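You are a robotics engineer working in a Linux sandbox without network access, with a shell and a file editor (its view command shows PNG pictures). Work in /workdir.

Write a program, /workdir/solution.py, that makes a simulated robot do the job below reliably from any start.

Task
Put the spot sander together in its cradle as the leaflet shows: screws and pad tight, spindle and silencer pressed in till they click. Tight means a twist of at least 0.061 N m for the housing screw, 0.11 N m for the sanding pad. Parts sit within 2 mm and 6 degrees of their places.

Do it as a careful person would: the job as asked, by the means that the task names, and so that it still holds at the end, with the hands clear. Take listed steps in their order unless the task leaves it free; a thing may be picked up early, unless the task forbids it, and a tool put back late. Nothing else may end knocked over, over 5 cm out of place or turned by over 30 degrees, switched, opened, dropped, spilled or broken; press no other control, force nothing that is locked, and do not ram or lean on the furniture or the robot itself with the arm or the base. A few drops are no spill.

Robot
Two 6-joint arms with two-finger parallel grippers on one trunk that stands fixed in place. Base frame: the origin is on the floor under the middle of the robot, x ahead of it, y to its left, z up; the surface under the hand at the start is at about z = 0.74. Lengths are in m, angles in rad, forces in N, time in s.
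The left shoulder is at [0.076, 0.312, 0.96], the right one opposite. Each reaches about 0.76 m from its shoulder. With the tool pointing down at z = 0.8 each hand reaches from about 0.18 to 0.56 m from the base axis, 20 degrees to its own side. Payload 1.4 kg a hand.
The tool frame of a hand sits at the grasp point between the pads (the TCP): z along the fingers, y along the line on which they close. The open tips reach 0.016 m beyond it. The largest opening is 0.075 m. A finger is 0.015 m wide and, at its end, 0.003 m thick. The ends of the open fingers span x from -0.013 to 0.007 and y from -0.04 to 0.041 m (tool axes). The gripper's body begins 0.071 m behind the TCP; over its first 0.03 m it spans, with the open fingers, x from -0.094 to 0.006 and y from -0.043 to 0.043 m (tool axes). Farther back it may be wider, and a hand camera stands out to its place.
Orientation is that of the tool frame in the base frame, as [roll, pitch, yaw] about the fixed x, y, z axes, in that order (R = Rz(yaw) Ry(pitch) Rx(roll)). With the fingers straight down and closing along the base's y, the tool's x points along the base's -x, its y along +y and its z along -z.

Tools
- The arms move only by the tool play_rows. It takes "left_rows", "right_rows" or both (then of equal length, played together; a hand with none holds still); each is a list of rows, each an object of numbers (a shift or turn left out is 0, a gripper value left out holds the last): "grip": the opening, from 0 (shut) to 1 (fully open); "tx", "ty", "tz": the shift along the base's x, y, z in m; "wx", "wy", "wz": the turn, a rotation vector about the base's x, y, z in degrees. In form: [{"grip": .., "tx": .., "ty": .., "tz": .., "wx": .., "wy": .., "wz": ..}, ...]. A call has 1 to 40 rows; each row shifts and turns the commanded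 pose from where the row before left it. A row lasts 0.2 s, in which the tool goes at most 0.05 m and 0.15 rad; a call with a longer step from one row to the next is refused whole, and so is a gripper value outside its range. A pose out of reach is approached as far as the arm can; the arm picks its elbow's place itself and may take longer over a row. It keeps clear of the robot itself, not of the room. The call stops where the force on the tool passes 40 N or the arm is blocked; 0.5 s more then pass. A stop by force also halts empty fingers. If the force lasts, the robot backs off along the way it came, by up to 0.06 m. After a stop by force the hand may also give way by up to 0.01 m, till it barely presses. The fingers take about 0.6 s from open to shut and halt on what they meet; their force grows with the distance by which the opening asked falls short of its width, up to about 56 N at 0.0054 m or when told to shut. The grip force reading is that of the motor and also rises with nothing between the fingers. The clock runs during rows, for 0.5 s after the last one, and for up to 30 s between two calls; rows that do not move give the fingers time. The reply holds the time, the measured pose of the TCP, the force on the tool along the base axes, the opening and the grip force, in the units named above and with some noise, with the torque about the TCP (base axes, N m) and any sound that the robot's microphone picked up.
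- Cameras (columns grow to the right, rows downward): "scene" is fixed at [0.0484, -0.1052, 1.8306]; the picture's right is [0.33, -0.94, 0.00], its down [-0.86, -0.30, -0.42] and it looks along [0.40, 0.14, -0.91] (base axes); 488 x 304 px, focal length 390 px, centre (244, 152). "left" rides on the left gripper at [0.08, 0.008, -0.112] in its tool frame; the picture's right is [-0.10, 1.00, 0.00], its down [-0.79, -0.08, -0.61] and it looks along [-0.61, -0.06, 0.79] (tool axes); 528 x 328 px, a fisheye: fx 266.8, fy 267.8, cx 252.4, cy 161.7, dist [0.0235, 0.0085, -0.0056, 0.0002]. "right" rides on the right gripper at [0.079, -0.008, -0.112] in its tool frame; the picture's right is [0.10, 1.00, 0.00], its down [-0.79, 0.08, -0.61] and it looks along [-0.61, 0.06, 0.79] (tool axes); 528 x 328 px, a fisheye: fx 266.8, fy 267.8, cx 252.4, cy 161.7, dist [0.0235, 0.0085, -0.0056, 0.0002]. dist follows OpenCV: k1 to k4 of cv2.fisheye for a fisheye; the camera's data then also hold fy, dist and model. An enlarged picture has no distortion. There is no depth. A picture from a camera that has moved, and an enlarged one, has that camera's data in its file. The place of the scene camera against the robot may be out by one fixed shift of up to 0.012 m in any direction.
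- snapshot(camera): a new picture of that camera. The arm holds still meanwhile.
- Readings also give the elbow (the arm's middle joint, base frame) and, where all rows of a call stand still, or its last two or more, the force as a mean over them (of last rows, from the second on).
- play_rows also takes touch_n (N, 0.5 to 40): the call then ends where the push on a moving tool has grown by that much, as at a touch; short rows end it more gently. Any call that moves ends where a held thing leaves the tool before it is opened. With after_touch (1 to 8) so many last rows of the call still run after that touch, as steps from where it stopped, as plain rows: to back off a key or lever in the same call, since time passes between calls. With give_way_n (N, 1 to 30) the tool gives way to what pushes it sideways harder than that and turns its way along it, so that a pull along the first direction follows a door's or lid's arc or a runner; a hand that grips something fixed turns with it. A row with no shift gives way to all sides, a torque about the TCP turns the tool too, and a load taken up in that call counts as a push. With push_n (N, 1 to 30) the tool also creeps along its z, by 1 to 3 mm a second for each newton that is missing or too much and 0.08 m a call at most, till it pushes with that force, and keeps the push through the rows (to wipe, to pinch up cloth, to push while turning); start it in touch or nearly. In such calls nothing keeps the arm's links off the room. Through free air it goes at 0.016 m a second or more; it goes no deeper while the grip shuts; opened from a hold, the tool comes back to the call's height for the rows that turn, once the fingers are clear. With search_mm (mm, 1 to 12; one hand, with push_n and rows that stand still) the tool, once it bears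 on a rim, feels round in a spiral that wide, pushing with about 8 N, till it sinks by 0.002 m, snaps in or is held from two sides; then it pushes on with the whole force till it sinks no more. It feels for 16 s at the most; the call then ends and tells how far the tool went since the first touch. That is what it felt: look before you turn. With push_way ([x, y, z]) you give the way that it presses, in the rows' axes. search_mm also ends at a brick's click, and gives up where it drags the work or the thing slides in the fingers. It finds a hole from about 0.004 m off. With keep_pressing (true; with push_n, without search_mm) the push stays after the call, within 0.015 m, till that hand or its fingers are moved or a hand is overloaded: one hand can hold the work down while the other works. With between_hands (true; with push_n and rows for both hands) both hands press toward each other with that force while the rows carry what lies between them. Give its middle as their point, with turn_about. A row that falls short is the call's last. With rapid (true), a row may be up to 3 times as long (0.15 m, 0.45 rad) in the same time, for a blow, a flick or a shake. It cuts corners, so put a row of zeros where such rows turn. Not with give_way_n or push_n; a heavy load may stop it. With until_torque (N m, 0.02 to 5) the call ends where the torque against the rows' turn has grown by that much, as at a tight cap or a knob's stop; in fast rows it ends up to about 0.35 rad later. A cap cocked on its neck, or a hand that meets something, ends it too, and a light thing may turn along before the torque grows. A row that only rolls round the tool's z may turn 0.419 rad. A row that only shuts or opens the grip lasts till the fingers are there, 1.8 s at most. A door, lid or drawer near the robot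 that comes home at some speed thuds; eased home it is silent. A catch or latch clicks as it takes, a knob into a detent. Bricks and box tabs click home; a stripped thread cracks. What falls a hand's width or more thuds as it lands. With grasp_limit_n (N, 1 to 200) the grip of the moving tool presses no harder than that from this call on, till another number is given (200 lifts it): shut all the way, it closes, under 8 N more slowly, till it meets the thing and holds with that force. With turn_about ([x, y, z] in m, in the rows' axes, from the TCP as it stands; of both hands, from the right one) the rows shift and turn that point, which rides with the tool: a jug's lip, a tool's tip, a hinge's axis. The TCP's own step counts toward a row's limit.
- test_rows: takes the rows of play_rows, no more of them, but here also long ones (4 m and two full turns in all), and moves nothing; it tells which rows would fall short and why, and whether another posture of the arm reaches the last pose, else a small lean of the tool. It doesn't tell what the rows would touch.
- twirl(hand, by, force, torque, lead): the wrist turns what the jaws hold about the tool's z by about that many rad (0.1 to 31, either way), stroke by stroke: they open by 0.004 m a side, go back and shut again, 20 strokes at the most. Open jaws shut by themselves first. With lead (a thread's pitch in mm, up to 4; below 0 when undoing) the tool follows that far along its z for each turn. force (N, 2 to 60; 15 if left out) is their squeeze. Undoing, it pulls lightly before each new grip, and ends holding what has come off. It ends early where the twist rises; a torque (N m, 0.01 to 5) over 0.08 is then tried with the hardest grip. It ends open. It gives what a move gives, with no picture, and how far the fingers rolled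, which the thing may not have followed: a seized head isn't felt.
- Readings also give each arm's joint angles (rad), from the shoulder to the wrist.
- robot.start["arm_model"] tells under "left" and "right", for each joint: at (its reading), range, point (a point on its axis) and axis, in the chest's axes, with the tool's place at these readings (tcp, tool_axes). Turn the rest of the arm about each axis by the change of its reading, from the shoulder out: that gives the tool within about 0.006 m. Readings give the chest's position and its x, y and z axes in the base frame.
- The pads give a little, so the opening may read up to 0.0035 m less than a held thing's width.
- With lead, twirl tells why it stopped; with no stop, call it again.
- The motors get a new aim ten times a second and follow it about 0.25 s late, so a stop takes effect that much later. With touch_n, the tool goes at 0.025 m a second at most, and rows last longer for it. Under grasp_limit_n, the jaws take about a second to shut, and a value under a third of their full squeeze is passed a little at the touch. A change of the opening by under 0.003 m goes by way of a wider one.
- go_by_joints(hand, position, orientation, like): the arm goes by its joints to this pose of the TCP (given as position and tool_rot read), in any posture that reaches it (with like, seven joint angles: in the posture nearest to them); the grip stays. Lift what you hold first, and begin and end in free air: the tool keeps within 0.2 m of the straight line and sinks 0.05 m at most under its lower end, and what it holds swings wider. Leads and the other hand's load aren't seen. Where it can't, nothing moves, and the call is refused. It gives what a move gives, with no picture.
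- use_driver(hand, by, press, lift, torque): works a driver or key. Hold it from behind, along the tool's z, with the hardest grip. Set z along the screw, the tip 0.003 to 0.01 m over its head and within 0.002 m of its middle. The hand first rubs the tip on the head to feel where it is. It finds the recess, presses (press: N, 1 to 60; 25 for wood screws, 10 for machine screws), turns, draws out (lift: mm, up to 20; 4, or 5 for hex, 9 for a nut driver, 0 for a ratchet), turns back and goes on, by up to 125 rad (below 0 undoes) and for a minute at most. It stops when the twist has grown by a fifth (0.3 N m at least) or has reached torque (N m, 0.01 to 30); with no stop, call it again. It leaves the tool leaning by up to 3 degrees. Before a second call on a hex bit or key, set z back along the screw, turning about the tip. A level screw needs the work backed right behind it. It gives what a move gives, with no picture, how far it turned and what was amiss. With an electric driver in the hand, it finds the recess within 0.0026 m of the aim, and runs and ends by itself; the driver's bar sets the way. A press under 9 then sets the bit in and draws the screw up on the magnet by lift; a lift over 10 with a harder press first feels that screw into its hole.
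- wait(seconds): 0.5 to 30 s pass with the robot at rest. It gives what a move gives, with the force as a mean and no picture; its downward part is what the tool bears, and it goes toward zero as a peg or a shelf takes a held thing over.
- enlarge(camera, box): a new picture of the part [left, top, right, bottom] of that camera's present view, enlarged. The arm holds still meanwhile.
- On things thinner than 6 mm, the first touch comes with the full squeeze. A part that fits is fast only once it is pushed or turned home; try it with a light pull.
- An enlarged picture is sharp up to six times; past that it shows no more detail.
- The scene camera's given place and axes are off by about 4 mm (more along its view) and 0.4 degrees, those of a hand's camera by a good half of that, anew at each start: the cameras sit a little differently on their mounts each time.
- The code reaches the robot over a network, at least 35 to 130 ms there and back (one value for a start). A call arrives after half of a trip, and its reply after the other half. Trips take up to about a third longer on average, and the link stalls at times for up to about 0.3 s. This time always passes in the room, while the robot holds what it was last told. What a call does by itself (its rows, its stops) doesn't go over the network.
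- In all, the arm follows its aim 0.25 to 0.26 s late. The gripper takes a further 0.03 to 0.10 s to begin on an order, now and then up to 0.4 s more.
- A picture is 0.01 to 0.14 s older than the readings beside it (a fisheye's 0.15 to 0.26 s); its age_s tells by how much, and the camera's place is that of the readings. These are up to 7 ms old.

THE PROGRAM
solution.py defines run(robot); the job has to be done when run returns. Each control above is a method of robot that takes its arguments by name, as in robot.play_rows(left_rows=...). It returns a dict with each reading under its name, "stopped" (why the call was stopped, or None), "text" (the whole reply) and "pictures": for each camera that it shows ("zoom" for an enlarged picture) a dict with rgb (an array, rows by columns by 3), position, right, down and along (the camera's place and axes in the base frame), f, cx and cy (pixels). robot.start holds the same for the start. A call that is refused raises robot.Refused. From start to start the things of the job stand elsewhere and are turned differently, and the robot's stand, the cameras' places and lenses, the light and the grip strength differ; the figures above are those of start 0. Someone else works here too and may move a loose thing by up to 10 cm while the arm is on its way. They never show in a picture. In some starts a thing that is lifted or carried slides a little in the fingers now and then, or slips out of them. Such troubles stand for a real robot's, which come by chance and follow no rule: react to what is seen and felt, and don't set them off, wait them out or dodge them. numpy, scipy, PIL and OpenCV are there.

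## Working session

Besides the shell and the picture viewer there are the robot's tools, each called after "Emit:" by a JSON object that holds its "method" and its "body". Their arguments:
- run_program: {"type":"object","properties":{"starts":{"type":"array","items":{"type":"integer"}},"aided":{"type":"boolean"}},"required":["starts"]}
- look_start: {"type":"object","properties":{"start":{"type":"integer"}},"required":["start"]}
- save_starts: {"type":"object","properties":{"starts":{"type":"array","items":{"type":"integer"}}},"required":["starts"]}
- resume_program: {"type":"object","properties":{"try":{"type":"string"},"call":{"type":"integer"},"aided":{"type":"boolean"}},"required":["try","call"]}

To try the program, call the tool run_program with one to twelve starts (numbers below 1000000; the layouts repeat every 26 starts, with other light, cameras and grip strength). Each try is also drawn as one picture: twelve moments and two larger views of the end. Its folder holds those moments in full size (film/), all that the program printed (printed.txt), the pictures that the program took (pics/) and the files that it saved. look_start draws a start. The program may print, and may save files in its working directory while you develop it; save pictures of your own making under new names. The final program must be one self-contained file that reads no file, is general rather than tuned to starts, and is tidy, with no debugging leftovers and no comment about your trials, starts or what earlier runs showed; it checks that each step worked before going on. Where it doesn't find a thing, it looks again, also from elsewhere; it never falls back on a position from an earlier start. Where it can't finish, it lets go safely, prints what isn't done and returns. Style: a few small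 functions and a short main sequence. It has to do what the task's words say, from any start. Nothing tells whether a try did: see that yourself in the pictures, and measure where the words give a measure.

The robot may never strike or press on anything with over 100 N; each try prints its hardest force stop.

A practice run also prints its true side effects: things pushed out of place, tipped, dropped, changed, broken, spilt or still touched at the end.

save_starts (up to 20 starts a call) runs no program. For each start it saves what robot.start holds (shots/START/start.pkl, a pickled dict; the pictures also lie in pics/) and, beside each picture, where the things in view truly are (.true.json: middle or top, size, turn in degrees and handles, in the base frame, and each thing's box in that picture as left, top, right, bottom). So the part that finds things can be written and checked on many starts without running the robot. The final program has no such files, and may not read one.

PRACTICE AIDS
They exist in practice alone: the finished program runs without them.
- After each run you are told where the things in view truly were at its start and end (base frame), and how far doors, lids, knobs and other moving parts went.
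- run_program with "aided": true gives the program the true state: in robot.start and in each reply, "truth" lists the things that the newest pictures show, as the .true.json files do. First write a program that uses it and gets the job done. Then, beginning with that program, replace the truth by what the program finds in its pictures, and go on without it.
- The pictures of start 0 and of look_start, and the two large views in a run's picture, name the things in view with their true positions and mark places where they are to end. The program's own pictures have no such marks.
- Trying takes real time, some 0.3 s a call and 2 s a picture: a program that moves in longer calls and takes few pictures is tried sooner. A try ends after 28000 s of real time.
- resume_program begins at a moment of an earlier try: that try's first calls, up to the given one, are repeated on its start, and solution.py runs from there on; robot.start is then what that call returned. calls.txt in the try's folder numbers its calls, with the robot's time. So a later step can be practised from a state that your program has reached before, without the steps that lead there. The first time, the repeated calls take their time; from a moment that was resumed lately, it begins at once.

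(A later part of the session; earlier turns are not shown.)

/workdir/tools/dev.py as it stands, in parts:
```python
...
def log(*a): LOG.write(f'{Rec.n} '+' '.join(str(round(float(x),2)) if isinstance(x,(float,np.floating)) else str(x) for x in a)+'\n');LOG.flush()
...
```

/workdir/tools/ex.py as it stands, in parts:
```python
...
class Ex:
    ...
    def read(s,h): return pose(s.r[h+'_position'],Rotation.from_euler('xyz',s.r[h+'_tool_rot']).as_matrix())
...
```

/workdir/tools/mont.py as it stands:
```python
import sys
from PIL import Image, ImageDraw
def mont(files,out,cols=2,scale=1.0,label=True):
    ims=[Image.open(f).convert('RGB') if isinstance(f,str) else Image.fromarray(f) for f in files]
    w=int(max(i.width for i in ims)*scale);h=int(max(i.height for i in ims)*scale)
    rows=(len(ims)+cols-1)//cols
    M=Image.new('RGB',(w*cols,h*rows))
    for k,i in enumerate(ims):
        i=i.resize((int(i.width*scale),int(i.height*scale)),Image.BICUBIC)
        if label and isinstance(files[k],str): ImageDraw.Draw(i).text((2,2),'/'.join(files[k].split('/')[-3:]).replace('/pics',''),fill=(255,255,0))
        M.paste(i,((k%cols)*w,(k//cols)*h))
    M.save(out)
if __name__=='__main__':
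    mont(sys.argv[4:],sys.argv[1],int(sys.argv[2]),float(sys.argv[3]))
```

View /workdir/v/a.png

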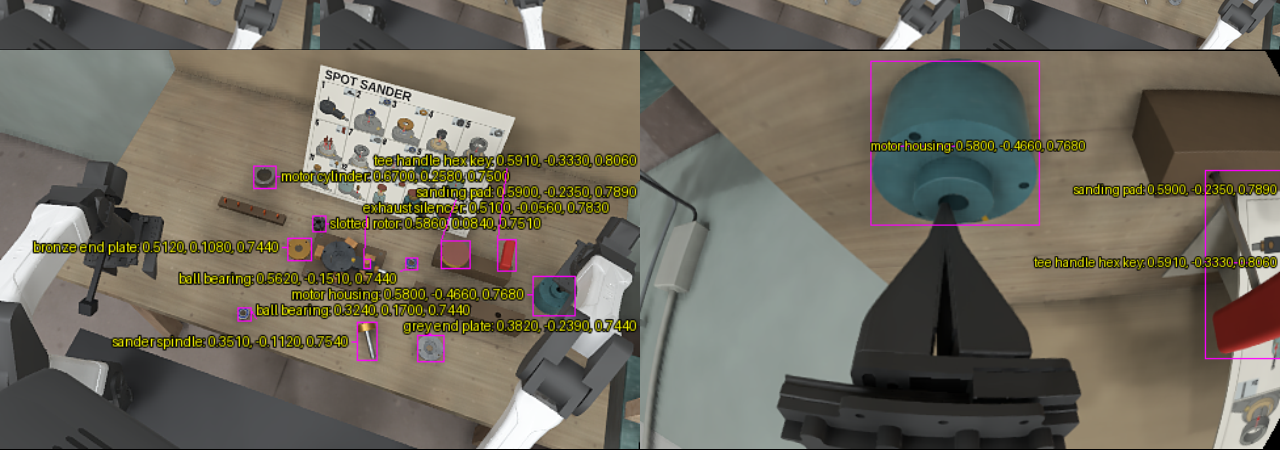

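```bash
cd /workdir; python3 tools/mont.py v/a.png 4 0.9 runs/018_start8/o0214_CRADLE.jpg runs/018_start8/o0218_CRADLE.jpg runs/018_start8/o0221_CRADLE.jpg runs/018_start8/o0265_VANE.jpg
```

```text
(no output)
```

View /workdir/v/a.png

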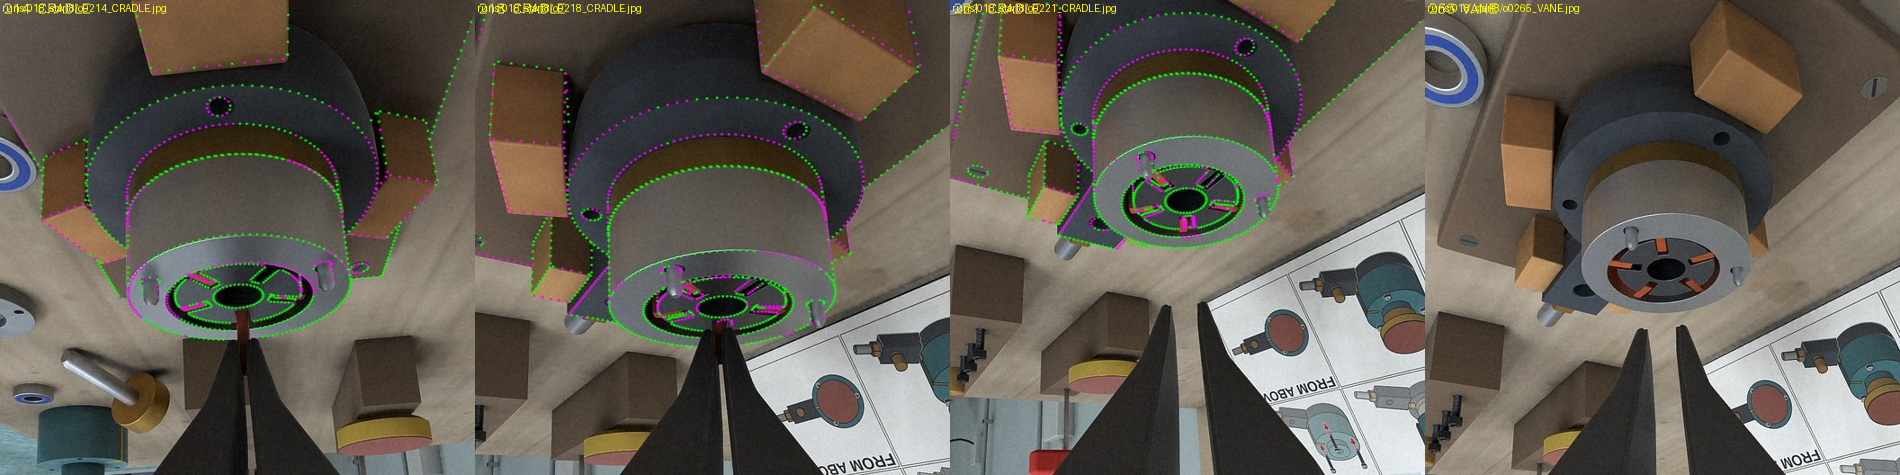

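```bash
cd /workdir
python3 - <<'E'
exec(open('tools/lib.py').read())
ims=[]
for f in sorted(glob.glob('runs/005_start*/log.pkl')):
    L=pickle.load(open(f,'rb'))
    ims+=[x['pic']['rgb'] for x in L if x.get('tag')=='sander spindle']
print(len(ims));mont(ims,'v/a.png',6,.55)
E
```

```text
6
```

View /workdir/v/a.png

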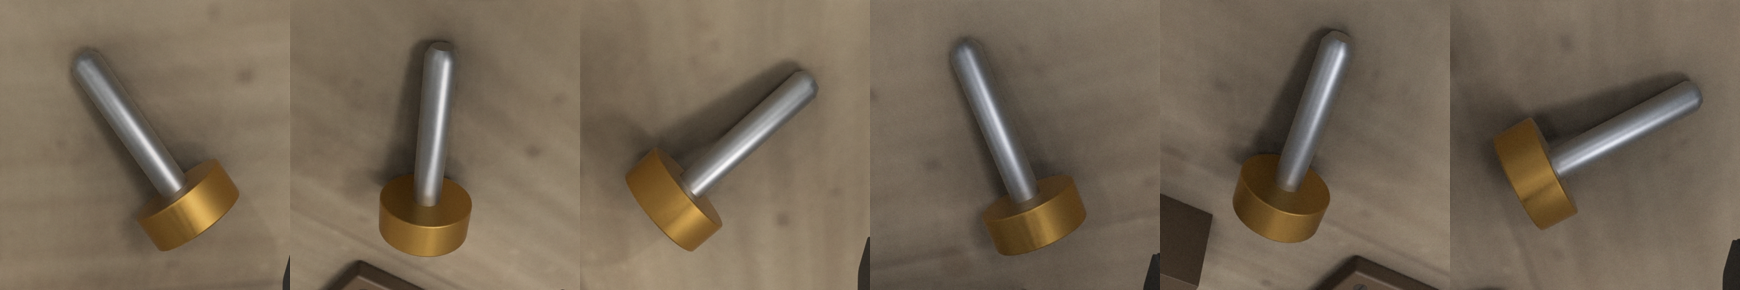

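```bash
cd /workdir; ls; ls src tools runs; wc -l src/*.py
```

```text
old
pics
runs
shots
solution.py
src
start0
tools
v
runs:
002_start0
003_start0
004_start0
004_start1
004_start10
004_start3
005_start0
005_start10
006_start0
006_start10
007_start0
008_start0
008_start1
009_start0
009_start3
009_start6
010_start0
010_start3
011_start0
011_start3
012_start0
013_start0
013_start3
014_start0
014_start3
015_start0
015_start3
016_start0
016_start3
017_start0
017_start1
017_start3
017_start6
017_start8
018_start0
018_start1
018_start10
018_start19
018_start3
018_start4
018_start6
018_start8
018_start9

src:
a_kin.py
b_shape.py
c_models.py
d_vision.py
e_arm.py
f_plan.py
g_bench.py
h_hands.py
i_steps.py

tools:
an1.py
an10.py
an11.py
an2.py
an3.py
an4.py
an5.py
an6.py
an7.py
an8.py
an9.py
bp.py
cr.py
dev.py
e2.py
e3.py
e4.py
ed.py
ex.py
ff.py
ff2.py
kin0.py
lay.py
lay2.py
lays.py
lib.py
mk.sh
mont.py
pf.py
pf2.py
pf3.py
pf4.py
sim.py
t1.py
t2.py
t3.py
v1.py
x1.py
x2.py
x3.py
x4.py
x5.py
x6.py
x7.py
  133 src/a_kin.py
  139 src/b_shape.py
  139 src/c_models.py
  208 src/d_vision.py
  245 src/e_arm.py
  159 src/f_plan.py
  158 src/g_bench.py
  254 src/h_hands.py
   78 src/i_steps.py
 1513 total
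```

```bash
cd /workdir; cat src/a_kin.py src/b_shape.py src/c_models.py
```

```text
from collections import namedtuple

import numpy as np
import cv2
from scipy.linalg import block_diag
from scipy.spatial import ConvexHull
from scipy.spatial.transform import Rotation

MM = 0.001
DEG = np.pi / 180
TABLE = 0.74
UP = np.array([0.0, 0.0, 1.0])


# ---------------------------------------------------------------- poses

def pose(p=(0, 0, 0), R=np.eye(3)):
    T = np.eye(4)
    T[:3, :3], T[:3, 3] = R, p
    return T


def rot(v):
    return cv2.Rodrigues(np.asarray(v, float))[0]


def rotvec(R):
    return Rotation.from_matrix(R[:3, :3]).as_rotvec()


def flat(x=0.0, y=0.0, z=0.0, yaw=0.0):
    return pose((x, y, z), rot((0, 0, yaw)))


def inv(T):
    return pose(-T[:3, :3].T @ T[:3, 3], T[:3, :3].T)


def carry(T, points):
    """Points in the frame of a pose, or of each of many poses, as points in the outer frame."""
    return np.asarray(points) @ T[..., :3, :3].swapaxes(-1, -2) + (T[:3, 3] if T.ndim == 2 else T[..., None, :3, 3])


def shifted(T, by):
    T = T.copy()
    T[..., :3, 3] += by
    return T


def nudged(T, d):
    """T shifted by d[:3] and turned about its own origin by d[3:]."""
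    return pose(T[:3, 3] + d[:3], rot(d[3:]) @ T[:3, :3])


def gap(A, B):
    """The nudge that takes A to B."""
    return np.r_[B[:3, 3] - A[:3, 3], rotvec(B[:3, :3] @ A[:3, :3].T)]


def yaw_of(T):
    return np.arctan2(T[1, 0] - T[0, 1], T[0, 0] + T[1, 1])


def wrap(a, period=2 * np.pi):
    return (a + period / 2) % period - period / 2


def unit(v):
    return v / np.maximum(np.linalg.norm(v, axis=-1, keepdims=True), 1e-12)


def tool(p, heading, lean):
    """Fingers down and closing level, their tips leant forward toward the heading."""
    return pose(p, rot((0, 0, heading)) @ rot((0, np.pi - lean, 0)))


# ---------------------------------------------------------------- the arm's linkage

SHOULDER = {'left': np.array([0.06, 0.3, 0.96]), 'right': np.array([0.06, -0.3, 0.96])}
UPPER, FORE, FORE_BEND, WRIST = 0.264, np.hypot(0.245, 0.06), np.arctan2(0.06, 0.245), 0.074
TCP_FROM_WRIST = np.array([0.044, 0.0, 0.1663])
LOW = np.array([-2.5, -1.535, 0.3, -1.535, -1.535, -2.059])
HIGH = np.array([2.5, 2.059, 3.054, 1.535, 1.535, 2.059])


def linkage(hand, q):
    """Tool pose, and a point and the axis of each joint."""
    R = rot((0, 0, q[0]))
    across = R[:, 1]
    shoulder = SHOULDER[hand] + 0.02 * R[:, 0]
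    elbow = shoulder + R @ [UPPER * np.sin(q[1]), 0, UPPER * np.cos(q[1])]
    slope = q[1] + q[2] - np.pi / 2
    fore = elbow + R @ [FORE * np.cos(slope - FORE_BEND), 0, -FORE * np.sin(slope - FORE_BEND)]
    R = R @ rot((0, slope + q[3], 0))
    wrist, swing = fore + WRIST * R[:, 0], R[:, 2]
    R = R @ rot((0, 0, q[4])) @ rot((0, np.pi / 2, 0)) @ rot((0, 0, q[5]))
    points = np.array([SHOULDER[hand], shoulder, elbow, fore, wrist, wrist])
    axes = np.array([UP, across, across, across, swing, R[:, 2]])
    return pose(wrist + R @ TCP_FROM_WRIST, R), points, axes


def forward(hand, q):
    return linkage(hand, q)[0]


def joints(hand, T):
    """Joint angles for tool poses; out of reach, the elbow's angle comes out under its range."""
    R = T[..., :3, :3]
    w = np.moveaxis(T[..., :3, 3] - R @ TCP_FROM_WRIST - SHOULDER[hand], -1, 0)
    turn = np.arctan2(w[1], w[0])
    c, s = np.cos(turn)[..., None], np.sin(turn)[..., None]
    ahead, aside = c * R[..., 0, :] + s * R[..., 1, :], c * R[..., 1, :] - s * R[..., 0, :]
    pitch, swing = np.arctan2(-R[..., 2, 2], ahead[..., 2]), np.arcsin(np.clip(aside[..., 2], -1, 1))
    out, up = np.hypot(w[0], w[1]) - 0.02 - WRIST * np.cos(pitch), w[2] + WRIST * np.sin(pitch)
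    cos = (out ** 2 + up ** 2 - UPPER ** 2 - FORE ** 2) / (2 * UPPER * FORE)
    bend = np.where(cos <= 1, np.arccos(np.clip(cos, -1, 1)), 1 - cos)
    lift = np.arctan2(out, up) - np.arctan2(FORE * np.sin(bend), UPPER + FORE * np.cos(bend))
    elbow = bend + FORE_BEND
    return np.stack([turn, lift, elbow, pitch + np.pi / 2 - lift - elbow, swing, np.arctan2(aside[..., 0], aside[..., 1])], -1)


def levers(q):
    """About how far out from each joint the weight beyond it hangs."""
    slope = q[..., 1] + q[..., 2] - np.pi / 2
    wrist = 0.12 * np.cos(slope + q[..., 3])
    elbow = wrist + FORE * np.cos(slope - FORE_BEND)
    none = 0 * wrist
    return np.stack([none, elbow + UPPER * np.sin(q[..., 1]), elbow, wrist, 0.05 * np.sin(q[..., 4]), none], -1)


def slack(q):
    """How far the nearest joint is from its end; negative out of reach."""
    return np.minimum(q - LOW, HIGH - q).min(-1)


# ---------------------------------------------------------------- shapes (built in mm, kept in m)

def polar(r, degrees):
    return r * np.cos(degrees * DEG), r * np.sin(degrees * DEG)


class Shape:
    """Solids and hollows for telling what hides what, and sample points along the edges."""

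    def __init__(self, step=1.5):
        self.step, self.solids, self.tops, self.hollows, self.walls = step, [], [], [], []
        self.points, self.tangents, self.dark = np.zeros((0, 3)), np.zeros((0, 3)), np.zeros((0, 3))
        self.low, self.high = np.full(3, np.inf), np.full(3, -np.inf)

    def _solid(self, solid, corners):
        self.solids.append(solid)
        self.tops.append(np.max(corners, 0)[2] * MM)
        self.low, self.high = np.min([self.low, *np.multiply(corners, MM)], 0), np.max([self.high, *np.multiply(corners, MM)], 0)

    @property
    def middle(self):
        return (self.low + self.high) / 2

    @property
    def radius(self):
        return np.hypot((self.high - self.low)[:2].max(), (self.high - self.low)[2]) / 2

    def _edge(self, points, tangents, dark=0.0):
        self.points = np.vstack([self.points, points * MM])
        self.tangents = np.vstack([self.tangents, np.broadcast_to(tangents, points.shape)])
        self.dark = np.vstack([self.dark, np.broadcast_to(dark, points.shape)])
        return self

    def line(self, a, b, dark=0.0):
        a, b = np.array(a, float), np.array(b, float)
        length = np.linalg.norm(b - a)
        end = min(0.9, length / 4)
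        along = np.linspace(end, length - end, max(2, int(length / self.step)))
        return self._edge(a + np.outer(along / length, b - a), (b - a) / length, dark)

    def ring(self, r, z, at=(0, 0), dark=0, gaps=None):
        """A circle; dark is 1 where its inside is the darker side, -1 where its outside is."""
        a = np.linspace(0, 2 * np.pi, max(14, int(2 * np.pi * r / self.step)), endpoint=False)
        if gaps is not None:
            a = a[np.abs(wrap(a, gaps[0])) * r > gaps[1]]
        out = np.c_[np.cos(a), np.sin(a), 0 * a]
        return self._edge(out * r + [*at, z], np.cross(UP, out), -dark * out)

    def disc(self, r, z0, z1, at=(0, 0), rims=(0, 1), wall=True):
        self._solid(np.array([*at, r, z0, z1]) * MM, [(at[0] - r, at[1] - r, z0), (at[0] + r, at[1] + r, z1)])
        for k in rims:
            self.ring(r, (z0, z1)[k], at)
        if wall:
            self.walls += [np.array([*at, r, z]) * MM for z in np.linspace(z0 + 1, z1 - 1, max(2, int((z1 - z0) / self.step)))]
        return self

    def bore(self, r, z0, z1, at=(0, 0), rims=(1,), dark=0):
        self.hollows.append(np.array([*at, r, z0, z1]) * MM)
        for k in rims:
            self.ring(r, (z0, z1)[k], at, dark * k)
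        return self

    def box(self, size, z0, z1, at=(0, 0), turn=0, edges='tsb', hollow=False):
        R = rot((0, 0, turn * DEG))
        c = np.array([[-1, -1, 0], [1, -1, 0], [1, 1, 0], [-1, 1, 0]]) * [size[0] / 2, size[1] / 2, 0] @ R.T + [*at, 0]
        normals = np.vstack([R.T, -R.T])
        half = np.array([size[0], size[1], z1 - z0]) / 2
        planes = np.c_[normals, (normals @ [*at, (z0 + z1) / 2] + np.r_[half, half]) * MM]
        if hollow:
            self.hollows.append(planes)
        else:
            self._solid(planes, np.vstack([c + z0 * UP, c + z1 * UP]))
        for a, b in zip(c, np.roll(c, 1, 0)):
            for kind, p, q in (('t', a + z1 * UP, b + z1 * UP), ('s', a + z0 * UP, a + z1 * UP), ('b', a + z0 * UP, b + z0 * UP)):
                if kind in edges:
                    self.line(p, q)
        return self

    def hull(self, corners):
        planes = np.unique(ConvexHull(np.array(corners, float) * MM).equations.round(7), axis=0)
        self._solid(planes * [1, 1, 1, -1], corners)
        return self

    def outline(self, eye):
        """Edge points, their tangents and dark sides, with the round walls' outlines as seen from the eye."""
        P, D = [self.points], [self.tangents]
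        if self.walls:
            w = np.array(self.walls)
            to_eye = eye[:2] - w[:, :2]
            facing = np.arctan2(to_eye[:, 1], to_eye[:, 0])
            spread = np.arccos(np.minimum(w[:, 2] / np.linalg.norm(to_eye, axis=1), 1))
            for a in (facing + spread, facing - spread):
                P.append(np.c_[w[:, 0] + w[:, 2] * np.cos(a), w[:, 1] + w[:, 2] * np.sin(a), w[:, 3]])
                D.append(np.tile(UP, (len(w), 1)))
        P = np.vstack(P)
        return P, np.vstack(D), np.vstack([self.dark, np.zeros((len(P) - len(self.dark), 3))])

    def distance(self, points, floor):
        """About how far each point lies outside those solids that stand higher than the floor."""
        found = np.full(points.shape[:-1], np.inf)
        for s in (s for s, top in zip(self.solids, self.tops) if top > floor):
            if s.ndim == 1:
                d = np.stack([np.hypot(points[..., 0] - s[0], points[..., 1] - s[1]) - s[2], s[3] - points[..., 2], points[..., 2] - s[4]], -1)
            else:
                d = points @ s[:, :3].T - s[:, 3]
            found = np.minimum(found, np.linalg.norm(np.maximum(d, 0), axis=-1) + np.minimum(d.max(-1), 0))
        return found

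    def hides(self, points, eye, grow):
        """Which of the points the shape, grown by that much, hides from the eye."""
        rays = eye - points
        hidden = np.zeros(len(points), bool)
        hollows = [passage(h, points, rays, max(-grow, 0) + 1e-5) for h in self.hollows]
        for solid in self.solids:
            a, b = passage(solid, points, rays, grow)
            a = np.maximum(a, 0)
            if (a < b).any():
                for _ in range(2):
                    for enter, leave in hollows:
                        a = np.where((enter <= a) & (a < leave), leave, a)
                hidden |= a < np.minimum(b, 1)
        return hidden


def passage(solid, points, rays, grow):
    """Where rays enter and leave an upright cylinder (x, y, r, z0, z1) or a body bounded by planes."""
    a, b = np.full(len(points), -np.inf), np.full(len(points), np.inf)
    if solid.ndim == 1:
        p, d = points[:, :2] - solid[:2], rays[:, :2]
        dd, pd = (d * d).sum(1) + 1e-18, (p * d).sum(1)
        root = np.sqrt(np.maximum(pd ** 2 - dd * ((p * p).sum(1) - (solid[2] + grow) ** 2), 0))
        a, b = (-pd - root) / dd, (-pd + root) / dd
        solid = np.array([[0, 0, 1, solid[4]], [0, 0, -1, -solid[3]]])
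    speed = rays @ solid[:, :3].T + 1e-15
    t = (solid[:, 3] + grow - points @ solid[:, :3].T) / speed
    return (np.maximum(a, np.where(speed < 0, t, -np.inf).max(1)),
            np.minimum(b, np.where(speed > 0, t, np.inf).min(1)))


# ---------------------------------------------------------------- the bench and the parts
# The bench frame stands on the table under the sander's axis, with the handle along -y.

PINS = [polar(23.5, a) for a in (30, 150)]
SCREW_HOLES = [polar(32.8, a) for a in (90, 210, 330)]
SILENCER_HOLE = (0, -66.05)
VANE_PLACES, SCREW_PLACES = (-68, -34, 0, 34, 68), (100, 68, 36)


def cradle_shape():
    s = Shape(2.5).box((119.5, 169.6), 0, 11.1, (0, -15), edges='t')
    for side in (-1, 1):
        s.ring(3.9, 12.4, (48 * side, 58.2)).ring(3.9, 12.4, (48 * side, -88.4))
        s.box((13.7, 23.8), 12.5, 33.7, (21.63 * side, -68.05))
    for a in (90, 200, 340):
        s.box((15.74, 27.8), 12.5, 33.7, polar(46.65, a), a)
    return s


def head_shape():
    s = Shape(2.0).disc(38, 12, 38, rims=(1,), wall=False).bore(14.2, 35, 38, rims=(0, 1)).bore(6.45, 20, 35)
    for at in SCREW_HOLES:
        s.bore(2.5, 20, 38, at, dark=1)
    for at in PINS:
        s.disc(1.8, 38, 71, at, rims=())
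    s.box((28, 46.8), 12, 36.6, (0, -60.5), edges='t').bore(5.26, 20, 36.6, SILENCER_HOLE, dark=1)
    return s.box((7.5, 7.2), 38, 45, (0, -34.5), edges='').box((18, 50), 14, 34, (0, -108), edges='')


def pinned_shape(height):
    s = Shape().disc(27.9, 0, height)
    for at in PINS:
        s.bore(2.2, 0, height, at, dark=1)
    return s


def rotor_shape():
    s = Shape(1).disc(16, 2, 22, rims=()).disc(9, 0, 2, rims=(), wall=False).bore(6.33, 0, 22, dark=1)
    s.ring(16, 2, gaps=(72 * DEG, 2.4)).ring(16, 22, gaps=(72 * DEG, 2.4))
    for a in range(0, 360, 72):
        R = rot((0, 0, a * DEG))
        s.box((9, 3.56), 0, 22, polar(12.64, a), a, edges='', hollow=True)
        s.line(R @ [8.14, -1.78, 22], R @ [8.14, 1.78, 22], R[:, 0])
        for y in (-1.78, 1.78):
            s.line(R @ [8.14, y, 22], R @ [15.9, y, 22], -np.sign(y) * R[:, 1]).line(R @ [15.9, y, 2], R @ [15.9, y, 22])
    return s


def housing_shape():
    s = Shape(2).disc(38, 0, 44).disc(18, 44, 55.6).bore(6.63, 0, 55.6, dark=1).bore(28.3, -1, 40, rims=())
    for at in SCREW_HOLES:
        s.bore(2.44, 0, 44, at, dark=1)
    for side in (-1, 1):
        s.line((1.6 * side, -19, 44.1), (1.6 * side, -37.5, 44.1), (side, 0, 0))
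    return s


def rack_shapes():
    vanes = Shape(2).box((24, 170), 0, 13.7, edges='ts')
    for y in VANE_PLACES:
        vanes.box((8.2, 3.6), 7, 14, (0, y), edges='t', hollow=True)
    screws = Shape(2.5).box((40, 240), 0, 45, edges='ts').bore(6.5, 0, 45, (0, -65), dark=1).bore(5.5, 36, 45, (0, -2), dark=1)
    for y in SCREW_PLACES:
        screws.bore(2.8, 9, 45, (0, y), dark=1)
    return vanes, screws, Shape(2.5).box((36, 170), 0, 44.3, edges='ts').bore(4.5, 36, 44.3, (0, 45), dark=1)


CRADLE, HEAD = cradle_shape(), head_shape()
VANE_RACK, SCREW_RACK, PAD_RACK = rack_shapes()
HEX_KEY = Shape().box((30, 74), 104, 130, (0, -53), edges='').disc(5, 40, 110, (0, -53), rims=(), wall=False)
LEAFLET = Shape().hull([(x, y, z) for x, z in ((180, 0), (270, 285), (350, 0)) for y in (-290, 200)])
TRUNK = Shape().box((390, 900), -100, 140, edges='')

BEARING = Shape(1).disc(13.85, 0, 8).bore(6.6, 0, 8, rims=(0, 1)).ring(11.9, 8, dark=1).ring(8.6, 8, dark=-1)
BRONZE_PLATE = pinned_shape(8).bore(9.5, 0, 8)
GREY_PLATE = pinned_shape(8).bore(14.45, 3, 8, rims=(0, 1)).bore(6.75, 0, 3)
CYLINDER = pinned_shape(20).bore(18.86, 0, 20, (0, -2), rims=(0, 1))
ROTOR, HOUSING = rotor_shape(), housing_shape()
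VANE = Shape(0.8).box((7.5, 2.9), 0, 19)
SCREW = Shape(0.8).disc(2.4, 0, 50.2, rims=()).disc(4, 50.2, 55)
SPINDLE = Shape().disc(6, 6, 62, rims=()).disc(4.5, 0, 6, rims=(), wall=False).disc(20, 62, 76).bore(4.5, 66, 76, dark=1)
SILENCER = Shape(1).disc(5, 0, 9, rims=(0,)).disc(8, 9, 13.3).disc(6.95, 13.3, 28.5, rims=(1,))
PAD = Shape(2).disc(4, 0, 15, rims=()).disc(31, 15, 27)


# ---------------------------------------------------------------- the hand, in the tool frame

FINGER_SECTIONS = np.array([(16, 5.6, -4.5, 2.2), (3, 6.9, -14.6, 4.6), (-12, 7.6, -26, 7), (-25, 8.2, -37, 11.5),
                            (-45, 9.2, -58, 19), (-60, 10, -94, 23)])


def finger_shape(side):
    """A finger with its pad at y = 0. A section is its z, the x of its two edges and its thickness."""
    s = Shape(1)
    corners = np.array([[(x, y * side, z) for x in (front, back) for y in (0, thick)] for z, front, back, thick in FINGER_SECTIONS])
    for a, b in zip(corners, corners[1:]):
        s.hull(np.vstack([a, b]))
    outer = np.array([(6.3, 3.18, 14.8), (6.9, 4.88, 3), (7.3, 6.05, -5), (7.6, 6.92, -12), (8.2, 11.45, -25)])
    inner = np.array([(5.6, 0.53, 16), (-4.5, 0.16, 16), (-23, 0.16, -8), (-36, 0.96, -25)])
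    for points, dark in ((outer * (1, side, 1), -side), (inner * (1, side, 1), side)):
            s.line(a, b, (0, dark, 0))
    for _ in range(3):
        s.line((5.6, 0.3 * side, 16), (5.6, 1.3 * side, 16), -UP)
    return s


FINGERS = {side: finger_shape(side) for side in (-1, 1)}
PALM = Shape().box((112, 100), -78, -56, (-40, 0), edges='').disc(32, -200, -78, (-44, 0), rims=(), wall=False)
CAMERA = Shape().box((110, 40), -136, -102, (48, 0), edges='')
LINK = Shape().disc(55, -50, 50)


def fingers(width):
    return [(FINGERS[side], flat(y=side * width / 2)) for side in (-1, 1)]


def finger_balls():
    """Balls (x, y, z, radius) that fill the finger on the +y side."""
    balls = []
    for z in (15, 13, 10.5, 8, 5, 2, -1, -4, -8, -12, -17, -22, -28, -35, -43, -52):
        front, back, thick = (np.interp(-z, -FINGER_SECTIONS[:, 0], FINGER_SECTIONS[:, k]) for k in (1, 2, 3))
        r = min(thick / 2, 5)
        for y in {r, thick - r}:
            balls += [(x, y, z, r) for x in np.linspace(front - r, back + r, int((front - back) / max(2.2, 1.3 * r)) + 1)]
    return np.array(balls) * MM


FINGER_BALLS = finger_balls()
PALM_BALLS = np.array([(x, y, -68, 12) for x in range(0, -91, -15) for y in range(-48, 49, 16)]
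                      + [(x, 0, -122, 10) for x in range(-5, 76, 10)] + [(85, y, -118, 16) for y in (-8, 8)]
                      + [(-44, 0, z, 40) for z in (-110, -140, -170, -200)]) * MM


def hand_balls(width):
    finger = FINGER_BALLS + [0, width / 2, 0, 0]
    return np.vstack([finger, finger * [1, -1, 1, 1], PALM_BALLS])
```

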